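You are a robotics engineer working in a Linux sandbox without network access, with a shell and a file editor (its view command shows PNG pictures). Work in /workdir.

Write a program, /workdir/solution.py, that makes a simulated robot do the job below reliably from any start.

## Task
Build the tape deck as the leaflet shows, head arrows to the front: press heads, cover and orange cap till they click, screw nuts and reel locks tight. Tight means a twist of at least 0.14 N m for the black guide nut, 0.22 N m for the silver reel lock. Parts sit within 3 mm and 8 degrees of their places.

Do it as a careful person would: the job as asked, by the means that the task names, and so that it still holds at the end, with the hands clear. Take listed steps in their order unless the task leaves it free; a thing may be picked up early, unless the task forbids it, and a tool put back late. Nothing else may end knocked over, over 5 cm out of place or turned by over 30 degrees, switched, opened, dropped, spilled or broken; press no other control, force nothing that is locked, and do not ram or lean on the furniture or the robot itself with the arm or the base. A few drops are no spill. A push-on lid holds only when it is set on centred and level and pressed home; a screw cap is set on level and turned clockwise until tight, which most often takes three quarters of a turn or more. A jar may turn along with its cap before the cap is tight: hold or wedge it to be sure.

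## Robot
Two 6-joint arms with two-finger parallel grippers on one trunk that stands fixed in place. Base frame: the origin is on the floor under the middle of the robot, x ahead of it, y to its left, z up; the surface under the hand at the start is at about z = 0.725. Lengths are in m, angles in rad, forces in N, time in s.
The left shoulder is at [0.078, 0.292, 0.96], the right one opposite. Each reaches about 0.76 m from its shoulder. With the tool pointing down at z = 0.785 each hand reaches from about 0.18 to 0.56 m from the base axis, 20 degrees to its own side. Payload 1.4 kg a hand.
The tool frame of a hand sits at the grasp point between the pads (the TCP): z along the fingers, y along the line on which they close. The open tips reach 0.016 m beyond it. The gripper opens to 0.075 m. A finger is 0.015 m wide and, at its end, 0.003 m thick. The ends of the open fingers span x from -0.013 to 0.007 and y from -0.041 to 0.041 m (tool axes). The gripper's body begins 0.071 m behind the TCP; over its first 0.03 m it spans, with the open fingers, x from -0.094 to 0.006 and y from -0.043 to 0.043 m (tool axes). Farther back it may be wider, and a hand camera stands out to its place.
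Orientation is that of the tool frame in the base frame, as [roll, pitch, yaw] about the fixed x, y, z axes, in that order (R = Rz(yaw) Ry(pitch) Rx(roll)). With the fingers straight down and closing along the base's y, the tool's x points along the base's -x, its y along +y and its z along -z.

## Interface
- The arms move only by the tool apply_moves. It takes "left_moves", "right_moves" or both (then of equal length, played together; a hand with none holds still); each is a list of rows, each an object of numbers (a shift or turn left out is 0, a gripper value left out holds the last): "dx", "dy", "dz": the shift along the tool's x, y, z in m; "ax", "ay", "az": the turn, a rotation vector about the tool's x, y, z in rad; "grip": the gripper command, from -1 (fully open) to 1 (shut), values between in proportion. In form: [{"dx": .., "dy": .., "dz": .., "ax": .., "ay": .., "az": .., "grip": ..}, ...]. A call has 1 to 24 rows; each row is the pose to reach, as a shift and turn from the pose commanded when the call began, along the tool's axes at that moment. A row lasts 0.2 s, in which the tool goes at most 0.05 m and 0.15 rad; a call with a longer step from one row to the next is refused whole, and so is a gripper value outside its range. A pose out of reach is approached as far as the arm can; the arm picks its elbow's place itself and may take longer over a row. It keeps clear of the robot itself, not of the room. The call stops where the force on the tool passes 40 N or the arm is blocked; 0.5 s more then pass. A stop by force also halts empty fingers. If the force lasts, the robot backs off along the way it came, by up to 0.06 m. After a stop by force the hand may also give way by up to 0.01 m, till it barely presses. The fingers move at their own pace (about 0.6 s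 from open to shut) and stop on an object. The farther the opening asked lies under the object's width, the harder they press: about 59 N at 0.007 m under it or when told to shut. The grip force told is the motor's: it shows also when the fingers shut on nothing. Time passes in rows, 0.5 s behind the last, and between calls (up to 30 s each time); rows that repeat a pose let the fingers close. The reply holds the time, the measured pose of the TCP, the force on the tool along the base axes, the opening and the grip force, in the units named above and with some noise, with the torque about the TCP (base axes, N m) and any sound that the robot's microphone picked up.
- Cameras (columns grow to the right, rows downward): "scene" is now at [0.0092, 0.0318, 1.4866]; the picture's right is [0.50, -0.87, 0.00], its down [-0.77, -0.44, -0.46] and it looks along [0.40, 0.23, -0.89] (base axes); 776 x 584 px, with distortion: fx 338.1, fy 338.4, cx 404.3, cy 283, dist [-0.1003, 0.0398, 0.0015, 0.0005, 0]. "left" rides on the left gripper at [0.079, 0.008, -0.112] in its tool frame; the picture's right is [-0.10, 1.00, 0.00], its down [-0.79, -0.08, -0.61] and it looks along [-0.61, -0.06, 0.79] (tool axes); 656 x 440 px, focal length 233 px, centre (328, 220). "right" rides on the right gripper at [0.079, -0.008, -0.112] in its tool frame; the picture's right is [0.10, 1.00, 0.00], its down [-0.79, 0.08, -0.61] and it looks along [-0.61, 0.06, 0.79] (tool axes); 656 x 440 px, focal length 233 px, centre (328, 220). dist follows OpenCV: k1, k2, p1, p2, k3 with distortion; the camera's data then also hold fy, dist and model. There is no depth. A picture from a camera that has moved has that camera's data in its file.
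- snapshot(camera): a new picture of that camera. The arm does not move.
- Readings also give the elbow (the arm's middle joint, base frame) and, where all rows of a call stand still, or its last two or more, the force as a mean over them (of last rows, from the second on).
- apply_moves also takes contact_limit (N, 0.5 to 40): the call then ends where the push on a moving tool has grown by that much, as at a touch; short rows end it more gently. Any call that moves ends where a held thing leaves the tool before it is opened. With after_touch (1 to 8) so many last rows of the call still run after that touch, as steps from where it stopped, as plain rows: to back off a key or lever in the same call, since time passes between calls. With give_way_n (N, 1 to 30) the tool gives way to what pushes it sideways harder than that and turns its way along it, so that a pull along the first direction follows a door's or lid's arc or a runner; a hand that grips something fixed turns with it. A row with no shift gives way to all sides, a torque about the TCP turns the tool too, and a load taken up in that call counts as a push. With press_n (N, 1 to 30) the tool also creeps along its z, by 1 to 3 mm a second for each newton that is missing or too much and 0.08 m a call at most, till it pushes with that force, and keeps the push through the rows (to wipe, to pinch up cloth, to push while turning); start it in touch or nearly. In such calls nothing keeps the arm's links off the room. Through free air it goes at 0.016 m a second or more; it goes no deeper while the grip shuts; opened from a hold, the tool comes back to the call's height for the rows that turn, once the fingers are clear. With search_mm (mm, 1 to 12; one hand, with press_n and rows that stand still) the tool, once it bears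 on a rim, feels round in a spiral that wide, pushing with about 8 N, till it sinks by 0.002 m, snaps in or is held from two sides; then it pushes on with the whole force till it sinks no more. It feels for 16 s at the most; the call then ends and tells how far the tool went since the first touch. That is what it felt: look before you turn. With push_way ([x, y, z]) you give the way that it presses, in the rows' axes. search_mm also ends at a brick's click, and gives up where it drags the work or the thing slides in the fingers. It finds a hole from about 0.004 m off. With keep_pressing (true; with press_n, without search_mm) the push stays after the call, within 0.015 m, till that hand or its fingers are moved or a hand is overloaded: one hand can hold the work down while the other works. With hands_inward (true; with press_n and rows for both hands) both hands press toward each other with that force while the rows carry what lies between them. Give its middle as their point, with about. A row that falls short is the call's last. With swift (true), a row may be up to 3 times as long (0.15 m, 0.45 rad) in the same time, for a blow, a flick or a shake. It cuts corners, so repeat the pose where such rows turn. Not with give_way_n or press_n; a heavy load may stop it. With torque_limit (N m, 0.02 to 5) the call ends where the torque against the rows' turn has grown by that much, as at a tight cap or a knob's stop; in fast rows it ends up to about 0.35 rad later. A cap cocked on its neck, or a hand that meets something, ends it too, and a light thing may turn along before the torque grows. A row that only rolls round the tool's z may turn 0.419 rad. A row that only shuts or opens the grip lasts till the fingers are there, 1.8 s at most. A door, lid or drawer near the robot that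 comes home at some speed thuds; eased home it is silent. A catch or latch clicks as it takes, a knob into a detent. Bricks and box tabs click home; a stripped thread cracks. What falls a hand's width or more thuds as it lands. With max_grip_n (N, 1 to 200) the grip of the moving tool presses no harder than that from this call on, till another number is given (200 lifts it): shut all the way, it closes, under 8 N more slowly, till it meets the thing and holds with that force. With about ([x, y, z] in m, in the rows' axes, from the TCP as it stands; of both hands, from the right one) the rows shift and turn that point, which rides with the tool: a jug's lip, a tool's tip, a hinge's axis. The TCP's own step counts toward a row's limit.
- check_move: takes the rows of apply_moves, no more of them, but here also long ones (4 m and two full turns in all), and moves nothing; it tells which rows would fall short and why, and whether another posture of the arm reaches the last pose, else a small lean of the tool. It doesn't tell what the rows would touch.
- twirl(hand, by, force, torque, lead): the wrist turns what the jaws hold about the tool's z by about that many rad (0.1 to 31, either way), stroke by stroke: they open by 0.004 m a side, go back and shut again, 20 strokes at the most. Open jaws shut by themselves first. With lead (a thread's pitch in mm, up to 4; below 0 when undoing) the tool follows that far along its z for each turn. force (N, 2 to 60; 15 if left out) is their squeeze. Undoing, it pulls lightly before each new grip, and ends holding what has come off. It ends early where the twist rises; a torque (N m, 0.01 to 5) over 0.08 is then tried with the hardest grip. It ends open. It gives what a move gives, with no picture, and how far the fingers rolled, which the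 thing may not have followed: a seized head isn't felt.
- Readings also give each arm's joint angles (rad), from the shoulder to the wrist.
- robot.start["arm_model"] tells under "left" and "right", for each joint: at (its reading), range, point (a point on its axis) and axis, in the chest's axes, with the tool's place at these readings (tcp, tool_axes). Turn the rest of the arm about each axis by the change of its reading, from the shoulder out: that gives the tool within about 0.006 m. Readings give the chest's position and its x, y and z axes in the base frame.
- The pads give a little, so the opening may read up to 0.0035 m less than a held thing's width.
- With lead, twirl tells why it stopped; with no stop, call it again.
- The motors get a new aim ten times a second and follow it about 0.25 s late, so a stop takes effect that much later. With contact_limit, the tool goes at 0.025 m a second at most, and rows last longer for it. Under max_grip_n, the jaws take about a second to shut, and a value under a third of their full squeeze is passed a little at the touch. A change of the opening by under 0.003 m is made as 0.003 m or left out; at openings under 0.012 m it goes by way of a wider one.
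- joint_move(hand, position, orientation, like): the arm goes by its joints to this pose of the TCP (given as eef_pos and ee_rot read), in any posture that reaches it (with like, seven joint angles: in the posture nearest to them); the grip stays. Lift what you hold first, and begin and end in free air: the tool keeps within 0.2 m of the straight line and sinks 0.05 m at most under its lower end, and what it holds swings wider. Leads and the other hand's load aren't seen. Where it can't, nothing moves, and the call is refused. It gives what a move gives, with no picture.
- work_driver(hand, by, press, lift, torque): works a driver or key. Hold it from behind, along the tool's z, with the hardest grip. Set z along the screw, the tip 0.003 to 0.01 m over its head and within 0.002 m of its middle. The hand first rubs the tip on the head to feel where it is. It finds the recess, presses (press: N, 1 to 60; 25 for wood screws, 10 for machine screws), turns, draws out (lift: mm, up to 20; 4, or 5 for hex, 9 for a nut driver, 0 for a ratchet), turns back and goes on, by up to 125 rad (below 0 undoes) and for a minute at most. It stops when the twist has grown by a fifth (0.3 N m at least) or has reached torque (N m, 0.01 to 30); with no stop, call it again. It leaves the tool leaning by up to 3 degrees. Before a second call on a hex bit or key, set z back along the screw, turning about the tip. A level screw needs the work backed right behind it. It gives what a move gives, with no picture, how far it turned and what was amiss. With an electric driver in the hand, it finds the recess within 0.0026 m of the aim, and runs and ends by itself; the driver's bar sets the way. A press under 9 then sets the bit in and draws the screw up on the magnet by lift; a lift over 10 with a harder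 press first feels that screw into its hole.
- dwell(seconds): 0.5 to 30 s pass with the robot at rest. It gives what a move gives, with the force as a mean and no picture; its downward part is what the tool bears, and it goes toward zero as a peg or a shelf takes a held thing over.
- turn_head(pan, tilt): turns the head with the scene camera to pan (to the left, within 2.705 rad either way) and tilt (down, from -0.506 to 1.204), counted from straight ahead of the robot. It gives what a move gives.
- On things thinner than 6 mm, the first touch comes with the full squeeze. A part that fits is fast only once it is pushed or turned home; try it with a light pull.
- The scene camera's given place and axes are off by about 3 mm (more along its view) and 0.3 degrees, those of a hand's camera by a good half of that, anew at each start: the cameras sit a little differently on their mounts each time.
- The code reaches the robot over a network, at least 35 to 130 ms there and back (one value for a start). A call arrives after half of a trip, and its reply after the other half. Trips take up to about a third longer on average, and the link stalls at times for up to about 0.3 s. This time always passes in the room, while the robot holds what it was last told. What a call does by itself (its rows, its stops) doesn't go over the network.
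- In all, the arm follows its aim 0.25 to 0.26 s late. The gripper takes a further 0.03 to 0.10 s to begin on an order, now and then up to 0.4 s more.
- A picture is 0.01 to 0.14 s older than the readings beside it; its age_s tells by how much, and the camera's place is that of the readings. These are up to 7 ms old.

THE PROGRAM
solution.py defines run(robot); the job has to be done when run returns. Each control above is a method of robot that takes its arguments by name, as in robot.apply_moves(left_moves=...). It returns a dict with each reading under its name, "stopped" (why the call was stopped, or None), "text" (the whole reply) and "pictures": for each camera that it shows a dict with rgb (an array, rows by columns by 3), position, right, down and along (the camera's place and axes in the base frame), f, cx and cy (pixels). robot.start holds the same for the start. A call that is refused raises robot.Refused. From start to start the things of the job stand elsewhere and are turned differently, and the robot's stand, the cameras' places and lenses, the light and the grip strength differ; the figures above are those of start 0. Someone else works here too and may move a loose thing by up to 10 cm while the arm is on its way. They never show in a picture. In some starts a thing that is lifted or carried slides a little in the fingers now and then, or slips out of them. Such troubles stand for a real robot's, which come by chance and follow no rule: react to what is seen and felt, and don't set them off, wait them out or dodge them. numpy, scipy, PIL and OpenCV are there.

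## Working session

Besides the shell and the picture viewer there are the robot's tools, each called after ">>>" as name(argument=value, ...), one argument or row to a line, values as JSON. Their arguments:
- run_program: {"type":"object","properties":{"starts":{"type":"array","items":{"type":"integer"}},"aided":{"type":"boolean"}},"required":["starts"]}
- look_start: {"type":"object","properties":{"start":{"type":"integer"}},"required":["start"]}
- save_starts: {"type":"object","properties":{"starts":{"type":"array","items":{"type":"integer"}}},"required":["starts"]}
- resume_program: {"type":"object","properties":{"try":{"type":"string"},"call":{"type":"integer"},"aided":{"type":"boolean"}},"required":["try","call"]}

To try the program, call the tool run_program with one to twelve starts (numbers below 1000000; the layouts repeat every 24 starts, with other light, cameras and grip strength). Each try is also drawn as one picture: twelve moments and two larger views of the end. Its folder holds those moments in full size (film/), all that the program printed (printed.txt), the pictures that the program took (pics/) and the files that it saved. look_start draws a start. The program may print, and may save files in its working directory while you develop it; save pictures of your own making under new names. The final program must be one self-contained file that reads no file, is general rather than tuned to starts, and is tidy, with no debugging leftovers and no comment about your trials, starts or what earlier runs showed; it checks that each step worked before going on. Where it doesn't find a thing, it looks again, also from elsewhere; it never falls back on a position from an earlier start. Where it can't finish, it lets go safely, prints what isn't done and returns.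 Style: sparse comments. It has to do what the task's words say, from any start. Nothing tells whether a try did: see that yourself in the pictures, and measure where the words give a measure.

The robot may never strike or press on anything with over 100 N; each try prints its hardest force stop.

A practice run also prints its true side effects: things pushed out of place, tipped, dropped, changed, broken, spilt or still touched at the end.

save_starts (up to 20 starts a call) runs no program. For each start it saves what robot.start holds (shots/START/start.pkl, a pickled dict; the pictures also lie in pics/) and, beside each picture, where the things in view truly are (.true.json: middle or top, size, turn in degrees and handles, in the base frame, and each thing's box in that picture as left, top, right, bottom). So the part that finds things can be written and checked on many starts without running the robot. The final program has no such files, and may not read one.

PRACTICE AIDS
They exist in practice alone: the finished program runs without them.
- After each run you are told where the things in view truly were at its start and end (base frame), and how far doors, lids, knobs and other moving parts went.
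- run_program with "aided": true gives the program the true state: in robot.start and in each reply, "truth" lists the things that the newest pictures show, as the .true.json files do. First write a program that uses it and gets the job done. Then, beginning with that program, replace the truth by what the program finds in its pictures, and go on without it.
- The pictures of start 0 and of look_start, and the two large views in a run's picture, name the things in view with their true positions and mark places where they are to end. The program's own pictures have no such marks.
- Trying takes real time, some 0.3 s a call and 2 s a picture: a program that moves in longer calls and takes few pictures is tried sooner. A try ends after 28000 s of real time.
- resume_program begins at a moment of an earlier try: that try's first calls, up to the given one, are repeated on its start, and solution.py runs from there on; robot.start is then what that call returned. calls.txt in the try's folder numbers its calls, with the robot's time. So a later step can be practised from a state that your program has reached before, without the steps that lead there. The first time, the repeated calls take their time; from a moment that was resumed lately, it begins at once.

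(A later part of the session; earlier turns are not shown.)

```bash
cd /workdir; cat src/20_models.py src/30_vision.py src/35_search.py
```

```text
# ---------------------------------------------------------------- shapes

# How the colour changes across an edge, from its outer to its inner side.
ANY = np.zeros(3)
BRIGHT = np.array([.3, .5, .2])
DARK = -BRIGHT
WARM = np.array([1., 0., -1.])
RED = np.array([1., -1., 0.])

# Hues as log(red / green) and log(green / blue), in light under which the deck's top has the colour SLATE.
HUES = {"grey": (.05, .06), "slate": (-.04, -.03), "board": (-.28, .22), "wood": (.19, .35), "green": (-.6, .52),
        "red": (1.05, .14), "brass": (.25, .68), "orange": (.6, .62), "brown": (.4, .3), "pink": (.55, .1),
        "teal": (-.7, -.05)}
MIRRORS = {"grey": 1, "steel": 1, "brass": 1, "ground": -1}  # metal shows its own hue only where it mirrors the sky
SLATE = np.array([87., 91., 94.])


class Shape:
    """Solids, with the edges (point, tangent, outward, tint, spread) and painted faces that a camera finds."""

    def __init__(self):
        self.solids = Solids()
        self.edges = np.zeros((0, 13))
        self.faces = {}
        self.drums = []
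        self.words = []

    @staticmethod
    def rows(points, tangent, out, tint, spread):
        n = len(points)
        return np.column_stack([points] + [np.broadcast_to(v, (n, 3)) for v in (tangent, out, tint)]
                               + [np.full(n, spread)])

    @classmethod
    def stretch(cls, a, b, out, tint, spread, n):
        a, b = np.array(a, float), np.array(b, float)
        return cls.rows(a + (np.arange(n)[:, None] + .5) / n * (b - a), (b - a) / norm(b - a), out, tint, spread)

    def line(self, a, b, out, tint, n, spread=1.):
        self.edges = np.vstack([self.edges, self.stretch(a, b, out, tint, spread, n)])

    def outline(self, points, z, tint, step, spread=1.):
        """A closed polygon, counter-clockwise."""
        points = np.c_[points, np.full(len(points), z)]
        for a, b in zip(points, np.roll(points, -1, 0)):
            along = (b - a) / norm(b - a)
            self.line(a + along, b - along, np.cross(along, UP), tint, max(1, round(norm(b - a) / step)), spread)

    def ring(self, r, z, tint, at=(0, 0), n=32, spread=1.):
        out = circle(n)
        self.edges = np.vstack([self.edges, self.rows(r * out + (*at, z), np.cross(UP, out), out, tint, spread)])

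    def face(self, paint, points, normal=UP):
        rows = np.c_[points, np.broadcast_to(normal, np.shape(points))]
        self.faces[paint] = np.vstack([self.faces.get(paint, np.zeros((0, 6))), rows])

    def drum(self, r, low, high, sides=None, at=(0, 0), rims=False):
        """Its edges are its sides, if they have a tint, and with rims those parts of them that are contours."""
        self.solids += Solids.hull(np.vstack([r * circle(16) + (*at, z) for z in (low, high)]))
        if sides is not None:
            self.drums.append((np.array([*at, 0.]), r, low, high, sides, rims))

    def block(self, xs, ys, zs):
        self.solids += Solids.hull(corners(xs, ys, zs))

    def carrying(self, solids):
        """This shape with something standing on it."""
        both = copy.copy(self)
        both.solids, both.edges = self.solids + solids, self.edges[solids.top(self.edges) == 0]
        both.faces = {paint: face[solids.top(face) == 0] for paint, face in self.faces.items()}
        return both

    def seen_from(self, eye):
        edges = [self.edges]
        for centre, r, low, high, tint, rims in self.drums:
            d = (eye - centre)[:2]
            if rims:
                out = circle(32)
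                for z, way, spread in ((low, -1, 1.5), (high, 1, 1)):
                    contour = (out[:, :2] @ d > r) != (way * (eye[2] - z) > 0)
                    edges.append(self.rows(centre + r * out + z * UP, np.cross(UP, out), out, tint, spread)[contour])
            if norm(d) > max(1.2 * r, .25 * abs(eye[2] - high)):
                for side in (1, -1):
                    a = np.arctan2(d[1], d[0]) + side * np.arccos(r / norm(d))
                    out = np.array([np.cos(a), np.sin(a), 0])
                    foot = centre + r * out
                    edges.append(self.stretch(foot + (low + 1.5) * UP, foot + (high - 1.5) * UP, out, tint, 1.3,
                                              max(2, round((high - low) / 3.5))))
        return np.vstack(edges)


def rectangle(x0, x1, y0, y1):
    return [(x0, y0), (x1, y0), (x1, y1), (x0, y1)]


# Places on the deck: x to the right and y to the back as seen from its front, z up from its top.
PEGS = [(-60, -70), (-30, -70), (0, -70)]
COVER_PINS = [(-79, -70), (19, -70)]
CAPSTAN, PINCH_PIN = (56, -58), (64, -86)
POSTS = [(-130, -72), (130, -72)]
SPINDLES = [(-83, 45), (83, 45)]
PAINT = .7


def deck_shape():
    s = Shape()
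    s.block((-173, 173), (-124, 118.4), (BOARD_Z - DECK_Z, PAINT))
    s.face("slate", np.vstack([corners(range(-156, 157, 12), (0, 111), [PAINT]),
                               corners((-158, 158), range(-104, 112, 12), [PAINT])]))
    s.face("orange", corners(range(-160, 161, 10), [-113], [PAINT]))
    s.line((-160, -115.2, PAINT), (160, -115.2, PAINT), (0, -1, 0), WARM, 40)
    s.line((-160, -111, PAINT), (160, -111, PAINT), (0, 1, 0), WARM, 40)
    s.line((-160, 118.4, PAINT), (160, 118.4, PAINT), (0, 1, 0), ANY, 30, 1.5)
    for side in (1, -1):
        s.line((165 * side, -107, PAINT), (165 * side, 113, PAINT), (-side, 0, 0), WARM, 30, 1.5)
    for at in SPINDLES:
        s.drum(29.8, 0, 11.7, at=at)
        s.face("black", 24 * circle(12) + (*at, 11.7))
        s.ring(29.8, PAINT, DARK, at, 36)
        s.ring(29.8, 11.7, DARK, at, 36)
        s.drum(3.8, 12, 44, ANY, at)
    for at in POSTS:
        s.drum(2.9, 0, 35, ANY, at)
    s.block((-85.6, 25.8), (-88.8, -51.2), (0, 6))
    s.outline(rectangle(-85.6, 25.8, -88.8, -51.2), 6, BRIGHT, 5, 1.5)
    for x, y in PEGS:
        s.block((x - 4.9, x + 4.9), (y - 5.9, y + 5.9), (6, 12.2))
        s.outline(rectangle(x - 4.9, x + 4.9, y - 5.9, y + 5.9), 12.2, ANY, 3.5)
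    for at in COVER_PINS:
        s.drum(2.45, 6, 15, ANY, at)
    s.drum(9.7, 0, 6, at=CAPSTAN)
    s.ring(9.7, 5.9, WARM, CAPSTAN, 20)
    s.drum(2.9, 6, 30, ANY, CAPSTAN)
    s.block((57, 102), (-92, -78), (0, 7))
    s.drum(2.9, 7, 32, ANY, PINCH_PIN)
    # lettering: its centre of brightness and half size
    s.words = [(-96.25, -28.7, 18, 7), (99.6, -28.9, 21, 7), (-60, -97.9, 15, 6.5), (-30.75, -97.8, 11, 6.5),
               (-.7, -97.8, 13, 6.5), (1.4, 103.8, 21, 9)]
    return s


def board_shape():
    s = Shape()
    s.block((-150, 150), (-350, 350), (-40, 0))
    s.outline(rectangle(-148.5, 148.5, -348.5, 348.5), 0, -RED, 8)
    return s


DECK, BOARD = deck_shape(), board_shape()
TABLE = Solids.hull(corners((100, 1200), (-1200, 1200), (TABLE_Z - 100, TABLE_Z)))
BODY = Solids.hull(corners((0, 170), (-470, 470), (600, 870))) + Solids.hull(corners((0, 125), (-470, 470), (870, 1100)))
STAND = Solids.hull([(x + 172 + z / 5, y, z) for x in (0, 100) for y in (-260, 260) for z in (-12, 300)])

FINGER = [(-7.5, 0, 16), (7, 0, 16), (-7.5, 3, 16), (7, 3, 16), (7, 0, -57), (7, 20, -57), (7, 20, -48),
          (-55, 0, -32), (-78, 0, -45), (-78, 0, -57), (-78, 20, -57), (-78, 20, -48)]
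FINGERS = [Solids.hull(np.array(FINGER) * (1, side, 1)) for side in (1, -1)]
PALM = (Solids.hull(corners((-94, 6), (-46, 46), (-100, -57)))
        + Solids.hull(corners((-74, -14), (-30, 30), (-240, -100))))
CAMERA_BOX = Solids.hull(corners((0, 98), (-22, 22), (-135, -105)))


def gripper(opening):
    return FINGERS[0].at(frame((0, opening / 2, 0))) + FINGERS[1].at(frame((0, -opening / 2, 0))) + PALM


def fingertips(T, opening):
    return put(T, corners((-7.5, 7), (-opening / 2 - 2, opening / 2 + 2), [16]))


def head_shape(paint):
    s = Shape()
    plan = [(8.9, 10.7), (-8.9, 10.7), (-8.9, -8), (-5, -10.1), (0, -10.7), (5, -10.1), (8.9, -8)]
    s.solids += Solids.hull([(x, y, z) for x, y in plan for z in (0, 20.8)])
    for z, way in ((0, -1), (20.8, 1)):
        s.outline(plan, z, ANY, 3, 1.5)
        s.face(paint, np.vstack([corners((-7, 7), (-6, 0, 5), [z]), corners((-6, 0, 6), [8.5], [z])]), way * UP)
        s.face(paint, corners([8.9 * way], (-5, 1, 8), (3, 10, 18)), (way, 0, 0))
        s.face(paint, corners((-6, 6), [10.3 * way], (3, 10, 18)), (0, way, 0))
    for x, y in plan[:3] + plan[-1:]:
        s.line((x, y, 2), (x, y, 19), (np.sign(x), np.sign(y), 0), ANY, 5, 1.5)
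    s.outline([(4.3, 2.7), (-4.3, 2.7), (0, -7.3)], 21, BRIGHT, 1.6, .7)
    s.face("steel", [(-1.3, .7, 21), (1.3, .7, 21), (0, -.5, 21), (0, -2.5, 21)])
    s.outline(rectangle(-5.5, 5.5, -6.5, 6.5), 0, DARK, 2.5)
    return s


def cover_shape():
    s = Shape()
    s.block((-56, 56), (-19, 19), (26, 28))
    s.outline(rectangle(-56, 56, -19, 19), 28, ANY, 5, 1.8)
    s.outline(rectangle(-50, 50, -3, 3), 28, WARM, 4)
    s.face("grey", corners(range(-52, 53, 13), (-14, 14), [28]))
    s.face("grey", corners(range(-39, 40, 13), (-10, 10), [26]), -UP)
    s.face("orange", corners(range(-48, 49, 8), [0], [28]))
    for side in (-1, 1):
        s.line((50 * side, -2, 28), (50 * side, 2, 28), (side, 0, 0), WARM, 4)
        s.block((-56, 56), (16.5 * side, 19 * side), (16.3, 26))
        s.line((-55, 19 * side, 16.3), (55, 19 * side, 16.3), (0, side, 0), ANY, 16, 1.8)
        s.face("grey", corners(range(-52, 53, 13), [19 * side], [22]), (0, side, 0))
        s.drum(6.1, 0, 26, ANY, (49 * side, 0))
        s.ring(6.1, 0, ANY, (49 * side, 0), 10, 1.5)
        s.face("grey", 6.1 * circle(8) + (49 * side, 0, 9), circle(8))
        for x in (-56, 56):
            s.line((x, 19 * side, 17), (x, 19 * side, 27), (np.sign(x), 0, 0), ANY, 4, 1.5)
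    return s


def round_shape(r, height, paint, tint=ANY, bore=None, faint=False):
    """With faint, its ends hardly stand out from its side."""
    s = Shape()
    s.drum(r, 0, height, tint, rims=faint)
    s.face(paint, np.vstack([r * circle(12) + (0, 0, z * height) for z in (.25, .75)]), np.vstack([circle(12)] * 2))
    for z, way in ((0, -1), (height, 1)):
        if not faint:
            s.ring(r, z, ANY, spread=1 if z else 1.5)
        s.face(paint, (r * .75 if bore is None else max(r * .75, (r + bore) / 2)) * circle(12) + (0, 0, z), way * UP)
        if bore:
            s.ring(bore, z, DARK, n=16, spread=1.3)
    if not bore:
        s.face("plain", 3.8 * circle(8) + (0, 0, height))
        s.ring(3.5, 0, ANY, n=16)
    return s


def pinch_shape():
    s = round_shape(14, 14, "black", bore=3.4)
    for z, way in ((0, -1), (14, 1)):
        s.ring(7, z, WARM, n=24)
        s.face("brass", 5.3 * circle(8) + (0, 0, z), way * UP)
    return s


def roller_shape():
    s = Shape()
    s.drum(10.8, 3.3, 12.7, ANY)
    for r, z in ((13, 1.6), (10.8, 8), (13, 14.4)):
        s.face("steel", r * circle(24) + (0, 0, z), circle(24))
    for inner, outer, way in ((3.3, 0, -1), (12.7, 16, 1)):
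        s.drum(13, *sorted((inner, outer)))
        s.ring(13, outer, ANY)
        s.ring(13, inner, ANY, spread=1.5)
        s.ring(3.7, outer, ANY, n=16, spread=.8)
        for paint in ("steel", "ground"):
            s.face(paint, 9.5 * circle(12) + (0, 0, outer), way * UP)
    return s


def reel_shape(paint):
    s = Shape()
    s.drum(63.5, 0, 10)
    s.ring(63.5, 10, ANY, n=80, spread=1.5)
    s.face(paint, 58.5 * circle(24) + (0, 0, 10))
    s.drum(18, 10, 22, DARK, rims=True)
    s.face("black", 13 * circle(12) + (0, 0, 22))
    s.face("black", 18 * circle(24) + (0, 0, 16), circle(24))
    s.ring(4.3, 22, DARK, n=16)
    return s


class Kind:
    """A sort of part. Its frame lies in the middle of its foot, with the deck's axes once it is in place."""

    def __init__(self, name, shape, size, tips, turns=None, reversible=False, rolls=None, widths=None):
        self.name, self.shape, self.size = name, shape, np.array(size, float)
        self.widths = np.array(widths or size)  # what it measures along each axis where the fingers take it
        self.middle = self.size[2] / 2 * UP
        self.tips = tips  # how far above the foot the fingertips stay
        self.turns = turns  # the turns about its axis that leave it the same; all if None
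        self.reversible = reversible
        self.radius = norm(shape.solids.points[:, :2]).max()
        self.bulk = Solids.hull(corners(*np.outer(size, (-.5, .5))) + self.middle) if turns else shape.solids
        yaws = np.arange(0, 360, 15) * DEG
        self.standing = [np.eye(4)] if turns is None else [spin(yaw) for yaw in yaws[:24 // len(turns)]]
        self.large = self.radius > 30
        tips = [(0, 90, 0), (0, -90, 0), (90, 0, 0), (-90, 0, 0), (0, 180, 0)][:5 if turns else 1]
        if self.large:
            tips = [(roll, 0, 0) for roll in rolls] + tips[:1 if turns else 0]
            yaws = np.arange(0, 360, 7.5 if turns else 30) * DEG
        self.fallen = [spin(yaw) @ frame(turn=np.array(tip) * DEG) for tip in tips for yaw in yaws]
        if not (self.large or turns or reversible):
            self.fallen.append(frame(turn=(0, np.pi, 0)))
        self.leaning = [spin(yaw) @ frame(turn=(0, 45 * DEG, 0)) for yaw in yaws if not (self.large or turns)]


ERASE, RECORD, PLAYBACK = (Kind(f"{paint} {name} head", head_shape(paint), (18, 21.5, 21), 9, [0])
                           for paint, name in (("black", "erase"), ("red", "record"), ("green", "playback")))
COVER = Kind("head cover", cover_shape(), (112, 38, 28), 16, [0, np.pi], rolls=(25, 50, 90, 115, 135, 155, 180),
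             widths=(12.2, 38, 11.7))
SLEEVE = Kind("capstan sleeve", round_shape(6.1, 22, "grey", bore=3.4), (12, 12, 22), 8, reversible=True)
PINCH = Kind("rubber pinch roller", pinch_shape(), (28, 28, 14), 3, reversible=True)
CAP = Kind("orange roller cap", round_shape(9.6, 10, "orange", WARM, faint=True), (19, 19, 10), 3.5)
SPACER = Kind("brass spacer", round_shape(7, 10, "brass", bore=3.4), (14, 14, 10), 3.5, reversible=True)
ROLLER = Kind("guide roller", roller_shape(), (26, 26, 16), 1, reversible=True)
NUT = Kind("black guide nut", round_shape(12.4, 13, "black", faint=True), (25, 25, 13), 4)
SILVER_REEL = Kind("full silver reel", reel_shape("steel"), (36, 36, 22), 11.5, rolls=(10, 22))
GOLD_REEL = Kind("empty gold reel", reel_shape("brass"), (36, 36, 22), 11.5, rolls=(10, 22))
LOCK = Kind("silver reel lock", round_shape(15.4, 14, "steel"), (31, 31, 14), 4)


class Step:
    """A part's place on the deck, the length of the pin that stands above it, and how the part is fixed."""

    def __init__(self, kind, at, seat, pin, fixing=None, torque=0):
        self.kind, self.seat, self.pin, self.fixing, self.torque = kind, frame((*at, seat)), pin, fixing, torque
        self.hover = 17. if kind is COVER else 6.  # how far over its pin it is lined up; the cover has to clear the heads


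LEAFLET = ([Step(kind, at, 6, 6, "click") for kind, at in zip((ERASE, RECORD, PLAYBACK), PEGS)]
           + [Step(COVER, np.mean(COVER_PINS, 0), 6, 9, "click"),
              Step(SLEEVE, CAPSTAN, 6, 24), Step(PINCH, PINCH_PIN, 10, 22), Step(CAP, PINCH_PIN, 24, 8, "click")]
           + [Step(SPACER, at, 0, 35) for at in POSTS] + [Step(ROLLER, at, 10, 25) for at in POSTS]
< truncated lines 314-385 >
...     pixels, local = self.project(T, points)
        inside = (local[:, 2] > 20) & (pixels > 4).all(1) & (pixels < np.array(self.rgb.shape[1::-1]) - 5).all(1)
        inside[inside] = ~blockers.hides(self.pose[:3, 3], put(T, points[inside]), 1.5)
        return inside

    def visible_edges(self, shape, T, blockers):
        eye = put(inv(T), self.pose[:3, 3])
        edges = shape.seen_from(eye)
        edges = edges[self.shows(T, edges[:, :3], blockers)]
        return edges[~shape.solids.hides(eye, edges[:, :3], -.35)]

    def pick(self, image, poses, points):
        column, row = np.rint(self.project(poses, points)[0]).astype(int).T
        return image[row.T.clip(0, image.shape[0] - 1), column.T.clip(0, image.shape[1] - 1)]

    def normals(self, edges, T):
        at, along, out = (self.project(T, edges[:, :3] + .1 * way)[0] for way in (0, edges[:, 3:6], edges[:, 6:9]))
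        along = (along - at) / (norm(along - at)[:, None] + 1e-12)
        normal = along[:, ::-1] * (1, -1)
        return at, along, normal * np.sign(((out - at) * normal).sum(1))[:, None]

    def rate(self, shape, poses, blockers):
        """How well the paints, and how well the edges, of the shape show at each of some nearby poses."""
        T = poses[len(poses) // 2]
        eye = put(inv(T), self.pose[:3, 3])
        eye, paint, count = eye / norm(eye), np.ones(len(poses)), 0
        for name, face in shape.faces.items():
            facing = face[:, 3:] @ eye
            rise = (2 * facing[:, None] * face[:, 3:] - eye) @ T[2, :3]
            face = face[(facing > .2) & (rise * MIRRORS[name] > .2) if name in MIRRORS else facing > .45, :3]
            if len(face):
                face = face[self.shows(T, face, blockers)]
                count += 1
                paint *= self.pick(self.paints[name], poses, face).mean(1) + .02 if len(face) > 2 else .1
        edges = self.visible_edges(shape, T, blockers)
        if len(edges) < 12:
            return paint * 0, paint * 0
        _, along, normal = self.normals(edges, T)
        slopes = self.pick(self.slopes, poses, edges[:, :3])
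        across, stray = (np.einsum("pnic,ni->pnc", slopes, way) for way in (normal, along))
        tint = edges[:, 9:12]
        response = np.where(tint.any(1), -(across * tint).sum(2), norm(across) / 1.7) - norm(stray) / 1.7
        weight = edges[:, 12] ** -2
        return paint ** (1 / max(count, 1)), np.tanh(np.maximum(response, 0) / .045) @ weight / weight.sum()

    def score(self, shape, poses, blockers):
        paint, edges = self.rate(shape, poses, blockers)
        return paint ** .7 * edges ** 1.3

    def match_edges(self, edges, T, reach):
        """For each edge point: the pixel where the picture has that edge, its normal, and a weight."""
        at, along, normal = self.normals(edges, T)
        steps = np.arange(-reach - 2, reach + 2.1, .5)
        across = at[:, None] + steps[:, None] * normal[:, None]
        profile = sum(self.sample(across + k * along[:, None]) for k in (-.8, 0, .8)) / 3
        slope = 2 * gaussian_filter1d(profile, 1.4, axis=1, order=1)
        tint = edges[:, None, 9:12]
        response = np.where(tint.any(2), -(slope * tint).sum(2), norm(slope) / 1.7)
        best = (response * np.exp(-.5 * (steps / reach) ** 2))[:, 3:-3].argmax(1) + 3
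        before, peak, after = (response[np.arange(len(best)), best + k] for k in (-1, 0, 1))
        fine = np.clip(.5 * (before - after) / np.minimum(before - 2 * peak + after, -1e-6), -1, 1)
        found = (peak > 1.5) & (np.abs(steps[best]) < reach)
        spread = edges[:, 12] * np.hypot(1, 6 / np.maximum(peak, 1))
        return edges[:, :3], at + normal * (steps[best] + fine / 2)[:, None], normal, found / spread ** 2

    def match_words(self, words, T):
        matches = []
        for x, y, a, b in words:
            patch = np.stack(np.meshgrid(np.arange(x - a, x + a + .1, .5), np.arange(y - b, y + b + .1, .5), PAINT), -1)
            patch = patch[:, :, 0]
            light = self.sample(self.project(T, patch)[0]) @ BRIGHT
            ink = np.maximum(light - 1.15 * np.percentile(light, 30, axis=0).mean(), 0)
            if ink.max() > 15:
                pixel = self.project(T, (patch * ink[..., None]).sum((0, 1)) / ink.sum())[0]
                matches.append(([(x, y, PAINT)] * 2, [pixel] * 2, np.eye(2), [6., 6.]))
        return matches

    def fit(self, shape, prior, doubt, blockers, reaches=(6, 4, 3, 2), start=None):
        """Pulls the shape's pose onto the picture's edges; doubt is the prior pose's covariance."""
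        T = prior if start is None else start
        firmness = np.linalg.inv(doubt)
        for k, reach in enumerate(reaches):
            if k % 2 == 0:
                edges = self.visible_edges(shape, T, blockers)
                words = [(x, y, a, b) for x, y, a, b in shape.words if self.shows(
                    T, corners((x - a, x, x + a), (y - b, y + b), [PAINT]), blockers + shape.solids.at(lift(T, -3))).all()]
            if len(edges) < 8:
                return Fit(prior, doubt, 0, 0)
            matches = [self.match_edges(edges, T, reach)] + self.match_words(words, T)
            points, pixels, normals, trust = (np.concatenate(column) for column in zip(*matches))
            for _ in range(3):
                at, local = self.project(T, points)
                depth = np.maximum(local[:, 2], 5)
                pull = np.c_[normals, -(normals * local[:, :2]).sum(1) / depth] * (self.f / depth)[:, None]
                pull = pull @ self.pose[:3, :3].T
                jacobian = np.c_[pull, np.cross(points @ T[:3, :3].T, pull)]
                miss = ((at - pixels) * normals).sum(1)
                weighted = jacobian.T * (trust / (1 + (4 * miss / reach) ** 2))
                information = weighted @ jacobian + firmness
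                T = nudge(T, -np.linalg.solve(information, weighted @ miss + firmness @ twist(prior, T)))
        hits = int(((trust > 0) & (np.abs(miss) < .8)).sum())
        return Fit(T, np.linalg.inv(information), hits, hits / len(miss))


class Fit:
    def __init__(self, pose, doubt, hits, share):
        self.pose, self.doubt, self.hits, self.share = pose, doubt, hits, share


def spread(shift, turn, heading=0.):
    """Covariance of a pose, from its deviations (mm and degrees) along the heading, across it and upwards."""
    axes = np.kron(np.eye(2), spin(heading)[:3, :3])
    return axes @ np.diag(np.r_[np.broadcast_to(shift, 3), np.broadcast_to(turn, 3) * DEG] ** 2) @ axes.T



# ---------------------------------------------------------------- finding things

class Part:
    def __init__(self, kind, pose, score=1.):
        self.kind, self.pose, self.score = kind, pose, score

    @property
    def centre(self):
        return put(self.pose, self.kind.middle)

    @cached_property
    def solids(self):
        return self.kind.shape.solids.at(self.pose)

    @property
    def low(self):
        return self.solids.points[:, 2].min()

    @property
    def high(self):
        return self.solids.points[:, 2].max()

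    @property
    def upright(self):
        return tilt_of(self.pose) < 10 * DEG

    @property
    def merit(self):
        """A large part outranks the small one that a detail of it resembles."""
        return self.score + .02 * min(self.kind.radius, 20)

    def width(self, tool):
        """What it measures between the fingers."""
        share, widths = np.abs(tool[:3, 1] @ self.pose[:3, :3]), self.kind.widths
        return widths[share.argmax()] if self.kind.turns else norm(share[:2]) * widths[0] + share[2] * widths[2]

    def overlaps(self, other):
        return (norm(self.centre - other.centre) < self.kind.radius + other.kind.radius
                and any(a.kind.bulk.distance(put(inv(a.pose), b.centre[None])) < b.kind.size.min() / 3
                        for a, b in ((self, other), (other, self))))


def resting(kind, turn, at):
    """The pose in which the part, turned like this, rests with its middle over a point of the ground."""
    T = turn @ frame(-kind.middle)
    return frame(at - put(T, kind.shape.solids.points)[:, 2].min() * UP) @ T


def shifted(T, shifts):
    poses = np.tile(T, (len(shifts), 1, 1))
    poses[:, :3, 3] += shifts
    return poses


def square(reach, step):
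    offsets = np.arange(-(reach // step), reach // step + 1) * step
    return corners(offsets, offsets, [0])


def flatness(view, point):
    """0 if the camera looks down on the point, up to 1 if it looks so flatly that heights pass for distances."""
    ray = view.pose[:3, 3] - point
    return np.clip(1 - ray[2] / norm(ray) / .5, 0, 1)


def recognise(view, kind, at, reach, blockers, turns):
    """The best match for a part that rests near this point in one of these ways."""
    ray = at - view.pose[:3, 3]
    shifts = square(reach, max(1.4, reach / 8, 1.4 * norm(ray) / view.f))
    stretch = (kind.size[0] / kind.size[1]) ** np.array([.5, -.5, 0]) if kind.large else 1
    guesses = []
    for turn in turns:
        offsets = put(spin(yaw_of(turn) if kind.large else 0), shifts * stretch)
        offsets[:, 2] = .8 * flatness(view, at) * offsets @ ray / norm(ray)
        poses = shifted(resting(kind, turn, at), offsets)
        scores = view.score(kind.shape, poses, blockers)
        guesses.append(Part(kind, poses[scores.argmax()], scores.max()))
    guesses.sort(key=lambda part: -part.score)
    parts = [refine(view, part, blockers) for part in guesses[:8] if part.score > max(.12, .6 * guesses[0].score)]
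    part = max(parts, key=lambda part: part.score, default=Part(kind, frame(at), 0))
    if parts and at[2] < BOARD_Z + 5:
        part.score *= min(1, isolation(view, part, blockers) + .12) ** (.5 if part.upright else 1 if kind.large else 2)
    if parts and kind.large and not part.upright:
        part.score *= min(1, view.shows(np.eye(4), part.solids.points, blockers).mean() + .12)
    return part


def isolation(view, part, blockers):
    """The share of bare ground just outside the part's outline; where a known thing shows there, that counts by half."""
    points = part.solids.points
    rim = points[ConvexHull(view.project(np.eye(4), points)[0], qhull_options="QJ").vertices]
    rim = np.vstack([rim, (rim + np.roll(rim, 1, 0)) / 2])
    rim = rim + 3 * (rim - part.centre) / norm(rim - part.centre)[:, None]
    beyond = rim + .2 * part.kind.large * (rim - view.pose[:3, 3])
    return np.where(view.shows(np.eye(4), beyond, blockers), view.pick(view.paints["ground"], np.eye(4), rim), .5).mean()


def transparency(view, part, deck, blockers):
    """How well those edges of the deck show that the part would hide."""
    behind, edges = Shape(), view.visible_edges(DECK, deck, blockers)
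    behind.edges = edges[part.solids.hides(view.pose[:3, 3], put(deck, edges[:, :3]), 1.5)]
    return view.rate(behind, shifted(deck, square(1, 1)), Solids())[1].max()


def refine(view, part, blockers, raised=0.):
    """The match near a guess for a part that rests so much higher than the guess."""
    kind, tilt = part.kind, tilt_of(part.pose)
    leaning = tilt > 4 * DEG if kind.large else 15 * DEG < tilt % (np.pi / 2) < 75 * DEG
    turn = (12, 12, 12) if leaning else (.4, .4, .01 if kind.turns is None and part.upright else 12)
    doubt = spread((5, 5, 4 if leaning else .5 + kind.radius / 40 + 4 * flatness(view, part.centre)), turn)
    reaches = (7, 5, 3, 2, 2, 2) if kind.large else (4, 3, 2, 2)
    pose = view.fit(kind.shape, lift(part.pose, raised), doubt, blockers, reaches, part.pose).pose
    return Part(kind, pose, view.score(kind.shape, pose[None], blockers)[0])


def likely_spots(view, kind, floor, blockers, by_colour):
    """The points of a grid (3 mm apart) over which the part's paints, or else any edges, stand out; best first."""
    paints = [paint for paint, face in kind.shape.faces.items()
              if paint not in ("plain", "ground") and face[:, 2].max() > kind.size[2] - 1]
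    image = sum(view.paints[paint] for paint in paints) if by_colour else (1 - view.paints["plain"]) / .6
    chance = view.pick(image, np.eye(4), floor + (1.7 if by_colour else 1) * kind.middle)
    size = min(kind.size[0] / 2, 30) / 3
    chance = cv2.GaussianBlur(chance, (0, 0), .6 * size) - cv2.GaussianBlur(chance, (0, 0), 1.6 * size)
    if not by_colour:
        ring = np.abs(norm(np.indices((61, 61)).T - 30) - (kind.size.max() / 2 + 10) / 3) < 1
        chance *= cv2.filter2D(view.pick(view.paints["ground"], np.eye(4), floor), -1, ring / ring.sum()) ** 2
    peaks = (chance == cv2.dilate(chance, np.ones((int(size) * 2 + 1,) * 2))) & (chance > .08)
    spots = floor[peaks][np.argsort(-chance[peaks])]
    near = norm(spots - view.pose[:3, 3]) < 380 + 2 * kind.radius
    return spots[near & view.shows(np.eye(4), spots + 2 * kind.middle, blockers)]


def plan_view(height, step):
    return np.stack(np.meshgrid(np.arange(190, 800, step), np.arange(-800, 800, step), height), -1)[:, :, 0].astype(float)


def find_deck(view, shape):
    """The deck in the scene camera's picture."""
    grid = plan_view(DECK_Z, 5)
    slate = view.pick(view.paints["slate"] + view.paints["grey"], np.eye(4), grid)
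    near_board = cv2.blur(view.pick(view.paints["board"], np.eye(4), grid), (40, 120))
    chance = cv2.blur(slate.clip(0, 1), (46, 46)) * np.sqrt(near_board.clip(0))
    centre, guesses = grid.reshape(-1, 3)[chance.argmax()], []
    for yaw in np.arange(0, 360, 5) * DEG:
        poses = shifted(spin(yaw, centre), square(90, 7.5))
        paint, edges = view.rate(shape, poses, Solids())
        guesses.append(((paint * (edges + .3)).max(), poses[(paint * (edges + .3)).argmax()]))
    fits = [view.fit(shape, T, spread((15, 15, 2), (.4, .4, 5)), Solids(), (6, 4, 3, 2, 2, 2))
            for _, T in sorted(guesses, key=lambda guess: -guess[0])[:10]]
    best = max(fits, key=lambda fit: fit.hits)
    return best.pose if best.share >= .45 else None


def lock_on(view, shape, deck, doubt, blockers):
    """The deck in the picture of a camera that may look some degrees aside from where it is thought to."""
    angles = np.arange(-8, 8.1, 1) * DEG
    poses = np.array([swing(deck, view.pose[:3, 3], turn) for turn in corners(angles, angles, angles)])
    paint, edges = view.rate(shape, poses, blockers)
    fits = [view.fit(shape, deck, doubt, blockers, (10, 6, 4, 3, 2, 2), poses[k])
            for k in np.argsort(-paint * (edges + .3))[:12:2]]
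    return max(fits, key=lambda fit: fit.hits)


def find_board(view, deck):
    grid = plan_view(BOARD_Z, 4)
    green = view.pick(view.paints["board"] - view.paints["wood"] / 2, np.eye(4), grid)
    green = cv2.blur(green, (75, 175), borderType=cv2.BORDER_CONSTANT) * (norm(grid - deck[:3, 3]) < 200)
    if green.max() < .1:
        return None
    centre = grid.reshape(-1, 3)[green.argmax()]
    return view.fit(BOARD, frame(centre), spread((15, 15, 1), (.2, .2, 3)), DECK.solids.at(deck), (8, 5, 3, 2)).pose
```

```bash
cd /workdir; cat src/40_arm.py; cat dev/off.py dev/l.sh dev/rec.py dev/cov.py
```

```text
# ---------------------------------------------------------------- arm

DOWN = frame(turn=(0, np.pi, 0))
LINKS = np.array([(0, 0, 0), (20, 0, 0), (0, 0, 264), (245, 0, 60), (0, 0, -74), (0, 0, 0)], float)
AXES = np.eye(3)[[2, 1, 1, 1, 0, 2]]
WRIST = np.array([-44, 0, -166.3])
LOWEST = np.array([-2.5, -1.5, -1.33, -3.1, -1.5, -2.06])
HIGHEST = np.array([2.5, 2.05, 1.48, -.035, 1.5, 2.06])
STIFFNESS = np.array([80, 80, 80, 10, 10, 10]) * 1e3
FRICTION = np.array([.2, .45, .6, .45, .3, .2]) * DEG  # how far a joint lags before it slides
FLEX = np.array([.1, .17, .08, .09, .09, .09])  # give beyond the motor, for each unit of lag under load
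HAND_WEIGHT, HAND_LEVER = 6.4, 100.
SHAKE = np.array([.2, .24, -.4, .4, .4, .4]) * DEG
RUN_UP = 2 * FRICTION + np.array([.35, .6, .6, .6, .5, .5]) * DEG


def tool_turn(heading, pitch):
    """Fingers down, then leaning towards the heading; they close across it."""
    return spin(heading) @ frame(turn=(0, -pitch, 0)) @ DOWN


def heading_of(tool):
    return np.arctan2(-tool[0, 1], tool[1, 1])


def pitch_of(tool):
    return np.arcsin(tool[:3, 2] @ spin(heading_of(tool))[:3, 0])


def backed(tool, distance):
    """The tool raised by so much between the planes of its pads."""
    way = UP - tool[2, 1] * tool[:3, 1]
    return frame(distance * way / norm(way)) @ tool


class Linkage:
    def __init__(self, side):
        self.base = np.array([60., 300. if side == "left" else -300., 960.])

    def joints(self, q):
        T, frames = frame(self.base), []
        for link, axis, angle in zip(LINKS, AXES, q):
            T = T @ frame(link, axis * angle)
            frames.append(T)
        return frames

    def forward(self, q):
        return self.joints(q)[-1] @ frame(WRIST) @ DOWN

    def jacobian(self, q, point):
        frames = np.array(self.joints(q))
        axes = np.einsum("nij,nj->ni", frames[:, :3, :3], AXES)
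        return np.c_[np.cross(axes, point - frames[:, :3, 3]), axes].T

    def angles(self, T):
        R = T[:3, :3] @ DOWN[:3, :3]
        wrist = T[:3, 3] - R @ WRIST - self.base
        turn = np.arctan2(wrist[1], wrist[0])
        R = spin(-turn)[:3, :3] @ R
        pitch = np.arctan2(R[0, 2], R[2, 2])
        out = norm(wrist[:2]) - LINKS[1, 0] - LINKS[4, 2] * np.sin(pitch)
        up = wrist[2] - LINKS[4, 2] * np.cos(pitch)
        upper, fore = norm(LINKS[2:4])
        bend = np.arccos(np.clip((out ** 2 + up ** 2 - upper ** 2 - fore ** 2) / (2 * upper * fore), -1, 1))
        shoulder = np.arctan2(out, up) - np.arctan2(fore * np.sin(bend), upper + fore * np.cos(bend))
        elbow = bend - np.arctan2(LINKS[3, 0], LINKS[3, 2])
        return np.array([turn, shoulder, elbow, pitch - shoulder - elbow, -np.arcsin(R[1, 2]),
                         np.arctan2(R[1, 0], R[1, 1])])


def leeway(q):
    """How far the joints are from their limits; a straight elbow counts sooner."""
    return min((q - LOWEST - (0, 0, .25, 0, 0, 0)).min(), (HIGHEST - q).min())


def sag(q):
    """How far the joints give under the hand's weight."""
    angles = np.cumsum(q[1:4])
    reach = LINKS[2:5, 0] * np.cos(angles) + (LINKS[2:5, 2] - (0, 0, HAND_LEVER)) * np.sin(angles)
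    levers = np.r_[0, np.cumsum(reach[::-1])[::-1], -HAND_LEVER * np.sin(q[4]) * np.cos(angles[2]), 0]
    return HAND_WEIGHT * levers * FLEX / STIFFNESS


def carried(T, point):
    """How the point shifts and turns with a shift and turn along the axes of the frame T."""
    R = T[:3, :3]
    return np.block([[R, np.cross(R.T, point - T[:3, 3]).T], [np.zeros((3, 3)), R]])


class Calibration:
    """Kalman filter for what lies between the motors' readings and the hand's true pose, reckoned from the deck."""
    OFFSET, PLAY, BASE, MOUNT = (slice(k, k + 6) for k in range(0, 24, 6))
    PLAY_SIZE = np.array([.15, .08, .08, .13, .14, .14]) * DEG

    def __init__(self, linkage, mount):
        self.linkage, self.mount = linkage, mount
        self.deck, self.base = np.eye(4), np.eye(4)
        self.x = np.zeros(24)
        self.forget()

    def forget(self):
        self.P = np.diag(np.r_[np.array([1.2, 1.2, 1.2, 2.5, 2.5, 2.5]) * DEG, self.PLAY_SIZE,
                               [7] * 3, np.array([.3, 1, .2]) * DEG, 1.3, 1.3, 2, [.2 * DEG] * 3] ** 2)

    def error(self, q):
        return self.x[self.OFFSET] + self.x[self.PLAY] + sag(q)

    def tool(self, q):
        return self.base @ self.linkage.forward(q + self.error(q))

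    def lens(self):
        return self.mount @ frame(*self.x[self.MOUNT].reshape(2, 3))

    def camera(self, q):
        return self.tool(q) @ self.lens()

    def reading(self, T):
        q = self.linkage.angles(inv(self.base) @ T)
        return q - self.error(q)

    def moved(self, travel):
        keep = np.ones(24)
        keep[self.PLAY] = np.exp(-norm(travel) / .3)
        keep[6] *= np.exp(-abs(travel[0]) / .02)
        self.x *= keep
        self.P *= np.outer(keep, keep)
        self.P[self.PLAY, self.PLAY] += np.diag(self.PLAY_SIZE ** 2 * (1 - keep[self.PLAY] ** 2))

    def sensitivity(self, q, point):
        """How a point that rides with the camera shifts and turns with each unknown."""
        joints = self.linkage.jacobian(q + self.error(q), put(inv(self.base), point))
        return np.c_[joints, joints, carried(frame(self.linkage.base), point), carried(self.camera(q), point)]

    def doubt(self, q):
        H = self.sensitivity(q, self.deck[:3, 3])
        return H @ self.P @ H.T + spread(.1, .02)

    def correct(self, change):
        self.x += change
        self.base = frame(self.x[self.BASE][:3]) @ swing(np.eye(4), self.linkage.base, self.x[self.BASE][3:])

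    def saw(self, q, fit):
        doubt = self.doubt(q)
        gain = self.P @ self.sensitivity(q, self.deck[:3, 3]).T @ np.linalg.inv(doubt)
        self.P -= gain @ (doubt - fit.doubt) @ gain.T
        self.correct(-gain @ twist(self.deck, fit.pose))

    def touched(self, q, point, height):
        row = self.sensitivity(q, point)[2]
        row[self.MOUNT] = 0
        gain = self.P @ row / (row @ self.P @ row + .3 ** 2)
        self.P -= np.outer(gain, row @ self.P)
        self.correct(gain * (height - point[2]))


class Arm:
    """Moves are queued as joint readings, and sent by go()."""

    def __init__(self, robot, side):
        self.robot, self.side = robot, side
        self.linkage = Linkage(side)
        self.aim = self.read_pose(robot.start)
        self.q = self.last = self.linkage.angles(self.aim)
        self.calibration = Calibration(self.linkage, inv(self.aim) @ lens_pose(robot.start["pictures"][side]))
        self.rows, self.heard, self.gain = [], "", 1.
        self.lead, self.glides = None, 0
        self.adrift = False  # a stop leaves the robot's own aim known only roughly
        self.read(robot.start)
        self.goal, self.jaws = self.pose, self.opening

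    def read_pose(self, reply):
        turn = Rotation.from_euler("xyz", reply[self.side + "_ee_rot"])
        return frame(np.array(reply[self.side + "_eef_pos"]) * 1e3, turn.as_rotvec())

    def sense(self, T):
        q = self.linkage.angles(T)
        lag = self.linkage.angles(self.aim) - q
        q = q - FLEX * (lag - lag.clip(-FRICTION, FRICTION))
        self.calibration.moved(q - self.q)
        self.q = q

    def read(self, reply):
        """Takes in a reply; tells why its move ended early, if it did."""
        stopped = reply.get("stopped") or next((key for key in reply if "out of reach" in key), None)
        if stopped:
            self.aim, self.adrift = self.read_pose(reply), True
        self.sense(self.read_pose(reply))
        self.opening, self.posture = reply[self.side + "_finger_gap"] * 1e3, list(reply[self.side + "_joint angles"])
        self.force = np.array(reply[self.side + "_contact_force"])
        self.torque = np.array(reply[self.side + "_ft_torque"])
        self.heard += str(reply.get("heard") or "")
        return stopped

    @property
    def pose(self):
        return self.calibration.tool(self.q)

    def bearing(self, point):
        return np.arctan2(*(point - self.linkage.base)[1::-1])

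    def turn_to(self, heading):
        """The turn from the hand's heading to this one, the way round that the wrist can go."""
        ahead = self.bearing(self.goal[:3, 3])
        return wrap(heading - ahead) - wrap(heading_of(self.goal) - ahead)

    def solve(self, T):
        """Joint readings for the pose; the tool leans outwards as far as it must."""
        axis = spin(self.bearing(T[:3, 3]))[:3, 1]
        for lean in np.arange(0, 70, 1.) * DEG:
            q = self.calibration.reading(swing(T, T[:3, 3], -lean * axis))
            if leeway(q) > 0:
                return q
        raise Setback("a pose is out of reach")

    def queue(self, q):
        self.last = np.clip(q, LOWEST + (0, 0, .06, 0, 0, 0), HIGHEST - .005)
        self.rows.append((self.last, self.jaws))

    def cancel(self):
        self.rows, self.last, self.goal = [], self.linkage.angles(self.aim), self.pose

    def wait(self, rows=1):
        for _ in range(rows):
            self.queue(self.last)

    def fingers(self, opening):
        self.jaws = opening
        self.wait()

    def shake(self):
        """A dying wiggle, which leaves the joints in the middle of their friction."""
        q = self.last
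        for share in (1, -1, .7, -.5, .3, 0):
            self.queue(q + share * SHAKE)

    def settle(self):
        """In free air, after a stop: tells the robot its aim afresh."""
        if self.adrift and not self.go():
            aim = self.linkage.forward(self.last)
            try:
                reply = self.robot.joint_move(hand=self.side, position=(aim[:3, 3] / 1e3).tolist(), like=self.posture,
                                              orientation=Rotation.from_matrix(aim[:3, :3]).as_euler("xyz").tolist())
            except self.robot.Refused:
                return
            self.aim, self.adrift = aim, False
            self.read(reply)

    def line(self, T, pace=30):
        step = twist(self.goal, T)
        n = int(max(norm(step[:3]) / pace, norm(step[3:]) / .13)) + 1
        for k in range(1, n + 1):
            self.queue(self.solve(nudge(self.goal, step * k / n)))
        self.goal = T

    def glide(self, T):
        """Comes down to the pose with a run-up, so that each joint lags as it did before and as it will further down."""
        q = self.solve(T)
        way = q - self.solve(lift(T, -8))
        way = np.where(way < -1e-6, -1, 1) * np.maximum(np.abs(way), RUN_UP)
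        if self.lead is None:
            self.lead = -np.sign(way) * FRICTION
        for share in (1, 1, .6, .3, .1, 0, 0):
            self.queue(q + self.lead + share * way)
        self.goal = T

    def learn(self):
        """After a glide through free air: notes how far the aim has to lead the joints."""
        self.goal, self.glides = self.pose, self.glides + 1
        self.lead = self.lead + (self.last - self.q - self.lead) / min(self.glides, 3)

    def sink(self, depth, pace, way=lift):
        """Goes on down after a glide."""
        for step in np.linspace(0, depth, int(abs(depth) / pace) + 2)[1:]:
            self.queue(self.solve(way(self.goal, -step)) + self.lead)
        self.goal = way(self.goal, -depth)
        self.wait()

    def arc(self, centre, turn, pace):
        n = int(norm(turn) / pace) + 1
        for k in range(1, n + 1):
            self.queue(self.solve(swing(self.goal, centre, turn * k / n)))
        self.goal = swing(self.goal, centre, turn)

    def rise(self, height):
        if self.goal[2, 3] < height - 1:
            self.line(lift(self.goal, height - self.goal[2, 3]))

    def travel(self, T, height):
        """Up to the height, across by the joints, and down to the pose."""
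        self.lead, self.glides = None, 0
        self.rise(height)
        self.settle()
        end = lift(T, max(0, height - T[2, 3]))
        a, b = self.last, self.solve(end)
        n = int(max(np.abs(b - a).max() / .125, norm(twist(self.goal, end)[3:]) / .125,
                    norm(end[:3, 3] - self.goal[:3, 3]) / 40)) + 1
        for k in range(1, n + 1):
            A = self.calibration.tool(a + (b - a) * k / n)
            self.queue(self.solve(lift(A, max(0, height - A[2, 3]))))
        self.goal = end
        self.line(T)

    def press(self, point, force):
        """Bears straight down on the point with this force (N), and eases off again."""
        give = force * (1 + FLEX) * self.linkage.jacobian(self.q, point)[2] / STIFFNESS
        for share in (.3, .6, .85, 1, 1, 1, .7, .4, .2, .05):
            self.queue(self.q - share * give)
        self.goal = self.pose

    def go(self, **options):
        """Sends the queued rows; tells why the arm stopped early, if it did."""
        pending, self.rows = self.rows, []
        limit = np.array([50, .15]) * (3 if options.get("swift") else 1)
        while pending:
            rows, origin, before = [], inv(self.aim), np.zeros(6)
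            while pending and len(rows) < 24:
                q, jaws = pending[0]
                T = self.linkage.forward(q)
                if (norm(twist(self.aim, T).reshape(2, 3)) > .95 * limit).any():
                    pending.insert(0, ((self.linkage.angles(self.aim) + q) / 2, jaws))
                    continue
                row = twist(np.eye(4), origin @ T)
                if (norm((row - before).reshape(2, 3)) > .99 * limit).any():
                    break
                pending.pop(0)
                self.aim, before = T, row
                rows.append(dict(zip(("dx", "dy", "dz", "ax", "ay", "az"), (row / ([1e3] * 3 + [1] * 3)).tolist()),
                                 grip=float(np.clip(1 - jaws / 37.5, -1, 1))))
            stopped = self.read(self.robot.apply_moves(**{self.side + "_moves": rows}, **options))
            if stopped:
                self.last, self.goal = self.q, self.pose
                return stopped

    def park(self):
        self.rise(940)
        self.queue(np.array([1.3 if self.side == "left" else -1.3, -.2, 0, -.5, 0, 0]))
        self.goal = self.calibration.tool(self.last)

    def snapshot(self):
        picture = self.robot.snapshot(camera=self.side)["pictures"][self.side]
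        self.sense(lens_pose(picture) @ inv(self.calibration.mount))
        return View(picture, self.calibration.camera(self.q), self.gain)
# offline Job from a log entry
import sys;sys.path.insert(0,'/workdir/dev')
from show import *
import types,time
_st=pickle.load(open('/workdir/shots/0/start.pkl','rb'))
def entry(L,n): return min(L['log'],key=lambda e:abs(e['pic']['n']-n))
def job(e):
    J=Job(types.SimpleNamespace(start=_st));a=J.arm=J.arms[0];c=a.calibration
    c.deck=e['deck'];J.board=e['board'];a.opening=e['opening'];a.q=a.last=c.reading(e['tool']);a.goal=e['tool'];c.mount=inv(c.tool(a.q))@e['cam']
    J.view=View(picture(e),e['cam'],e['gain']);J.done=[LEAFLET[i] for i in e['done']];J.todo=[s for s in LEAFLET if s not in J.done]
    for s in J.done: J.rig=J.rig.carrying(s.kind.shape.solids.at(s.seat))
    if e['step'] is not None and LEAFLET[e['step']] in J.todo: J.todo.remove(LEAFLET[e['step']]);J.todo.insert(0,LEAFLET[e['step']])
    return J
def at(e,point,parts,size=75,px=360):
    J=job(e);v=J.view;u,loc=v.project(np.eye(4),np.array([point],float));u=u[0];h=size*v.f/loc[0,2];s=px/2/h
    M=np.float32([[-s,0,px/2+u[0]*s],[0,-s,px*.4+u[1]*s]]);im=cv2.warpAffine(np.uint8(v.rgb[...,::-1]),M,(px,int(px*.8)),flags=cv2.INTER_CUBIC)
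    for p in parts:
        ed=v.visible_edges(p.kind.shape,p.pose,J.hand())
        for w in v.project(p.pose,ed[:,:3])[0]: cv2.circle(im,tuple(np.int32((M@[*w,1]).round())),1,(255,0,255),-1)
    cv2.putText(im,f"{e['pic']['n']} "+' '.join(f'{p.score:.2f}' for p in parts),(4,14),0,.5,(0,255,255),1);return im
def desc(p): return f"{p.score:.2f} {p.centre.round()} yaw {yaw_of(p.pose)/DEG:.0f} roll {np.arctan2(p.pose[2,1],p.pose[2,2])/DEG:.0f} slope {np.arcsin(p.pose[2,0])/DEG:.0f} low {p.low:.0f}"
#!/bin/bash
# l.sh run_start from to [drop-regex] [width]: condensed log between call numbers
awk -v a=$2 -v b=$3 '$1>=a && $1<=b' /workdir/runs/$1/out.txt | grep -v "look [a-z]* *\[\|${4:-zzzz}" | sed 's/  */ /g; s/\[ /[/g; s/ \]/]/g; s/array(//g; s/\. / /g; s/\.\]/]/g; s/look .* NOT ALIGNED.*/NA/; s/stopped in row.*hand)://' | cut -c1-${5:-140} | awk '{ if ($2=="NA") {printf "%sx ", $1} else print }'

# ---- dev recording
import pickle as _pk, time as _time
np.set_printoptions(suppress=True, precision=2, linewidth=220)
_out = open('out.txt', 'w')
LOG = []; CAP_ = 2300
class Rec:
    def __init__(s, robot):
        s.r = robot; s.start = robot.start; s.Refused = robot.Refused; s.n = 0; s.truth = {}; s.calls = []; s.last = None; s.pic = None; s.clock = 0
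        s.note(robot.start)
    def note(s, r):
        if 'truth' in r and r['truth']: s.things = r['truth']
    def __getattr__(s, k):
        f = getattr(s.r, k)
        def g(**kw):
            if s.clock > CAP_ or _time.process_time() > 450: raise TimeoutError('dev cap')
            r = f(**kw); s.n += 1; s.note(r); s.clock = r.get('clock', s.clock)
            s.calls.append((s.n, k, kw, {a: b for a, b in r.items() if a not in ('pictures', 'truth')}))
            if k == 'snapshot':
                p = r['pictures'][kw['camera']]; s.pic = dict({a: b for a, b in p.items() if a != 'rgb'}, n=s.n, cam=kw['camera'])
            else:
                ex = {a: b for a, b in r.items() if a not in s.start and 'joints allow' not in a and 'mean force' not in a and a != 'truth' and a != 'stops so far' and not a.startswith('stopped')}
                if ex or r.get('stopped'): P('   !!', k[:5], str(r.get('stopped') or '').split('(left hand):')[-1][:60], str(ex or '')[:150])
            return r
        return g
R_ = None
def P(*a): print(R_.n if R_ else 0, *[round(float(x), 2) if isinstance(x, (float, np.floating)) else x for x in a], file=_out, flush=True)
def dump():
    _pk.dump(dict(log=LOG, calls=R_.calls, start={k: v for k, v in R_.start.items() if k != 'pictures'}), open('log.pkl', 'wb'))
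_TAB={0: [0.2747, 0.1912, 1.0336, 0.3183, -0.1003, 0.9754], 1: [0.3115, 0.238, 0.9749, 0.2668, -0.061, 1.0151], 2: [0.2397, 0.487, 1.0292, 0.2569, -0.0906, 1.024], 3: [0.236, 0.4948, 0.9752, 0.2627, -0.0839, 1.0265], 4: [0.3073, 0.2484, 1.0272, 0.2702, -0.033, 0.9759], 5: [0.3197, 0.2322, 1.0042, 0.3138, -0.1122, 0.9754], 6: [0.2962, 0.2603, 1.0335, 0.2703, -0.0302, 1.0028], 7: [0.2296, 0.4999, 0.975, 0.2662, -0.0585, 0.9761], 8: [0.2381, 0.4885, 1.0052, 0.2661, -0.0619, 0.9752], 9: [0.2066, 0.5149, 0.9746, 0.3001, -0.3992, 0.9749], 10: [0.3252, 0.2249, 1.0121, 0.3187, -0.1002, 0.9755], 11: [0.1999, 0.5248, 1.0183, 0.2724, -0.0236, 0.9766], 12: [0.3162, 0.2362, 0.975, 0.2638, -0.0693, 0.9753], 13: [0.2288, 0.5001, 0.9747, 0.2703, -0.0343, 0.9758], 14: [0.2307, 0.4967, 0.9754, 0.2625, -0.0767, 0.9754], 15: [0.232, 0.498, 0.9751, 0.2701, -0.045, 0.9962], 16: [0.2414, 0.4852, 1.0075, 0.2565, -0.0952, 1.0226], 17: [0.232, 0.4999, 0.9756, 0.3191, -0.0966, 0.9757], 18: [0.1992, 0.5179, 1.0181, 0.2716, -0.0208, 0.9757], 19: [0.2391, 0.4929, 0.9743, 0.2573, -0.0828, 1.014], 20: [0.2283, 0.496, 1.0054, 0.3192, -0.0985, 0.9756], 21: [0.2302, 0.4931, 1.0216, 0.3148, -0.1086, 0.9756], 22: [0.2077, 0.5133, 1.0268, 0.2715, -0.0252, 1.0003], 23: [0.2525, 0.4739, 0.9756, 0.3194, -0.0987, 0.9767]}
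def layout(robot): return min(_TAB,key=lambda k:norm(np.array(_TAB[k])-np.r_[robot.start['left_eef_pos'],robot.start['right_eef_pos']]))

class J(Traced):
    def build(s):
        s.persist('first look', s.prepare); failed = []
        while s.todo:
            try: s.carry_out(s.todo[0]); s.tick_off()
            except Setback as e:
                print('SKIP', e); step = s.todo[0]; failed.append(step)
                try: s.recover(step)
                except Setback as e: print('recover failed', e)
                s.todo = [t for t in s.todo if t is not step and not (norm((t.seat - step.seat)[:2, 3]) < 1 and t.kind is not COVER)]
                if len(failed) > 1: break
        print('failed', [LEAFLET.index(t) for t in failed])

class C(J):
    dropped = False
    def set_on(s, step, place):
        case = {7: (70, 50), 11: (-35, 0), 12: (-27, 0), 22: (-45, 70), 1: (-70, 60)}.get(layout(s.robot))
        if step.kind is COVER and case and not s.dropped:
            s.dropped = True; a = s.arm; P('TESTDROP', case)
            a.line(lift(a.goal, case[1])); a.arc(s.load.centre * (1, 1, 0) + a.goal[2, 3] * UP, case[0] * DEG * a.goal[:3, 0], .1)
            if not case[1]: a.line(lift(a.goal, -12), 6)
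            a.wait(2); s.go(); a.fingers(70); a.wait(2); a.go(); raise Setback('test drop')
        return J.set_on(s, step, place)
def run(robot): traced(robot, C)
```

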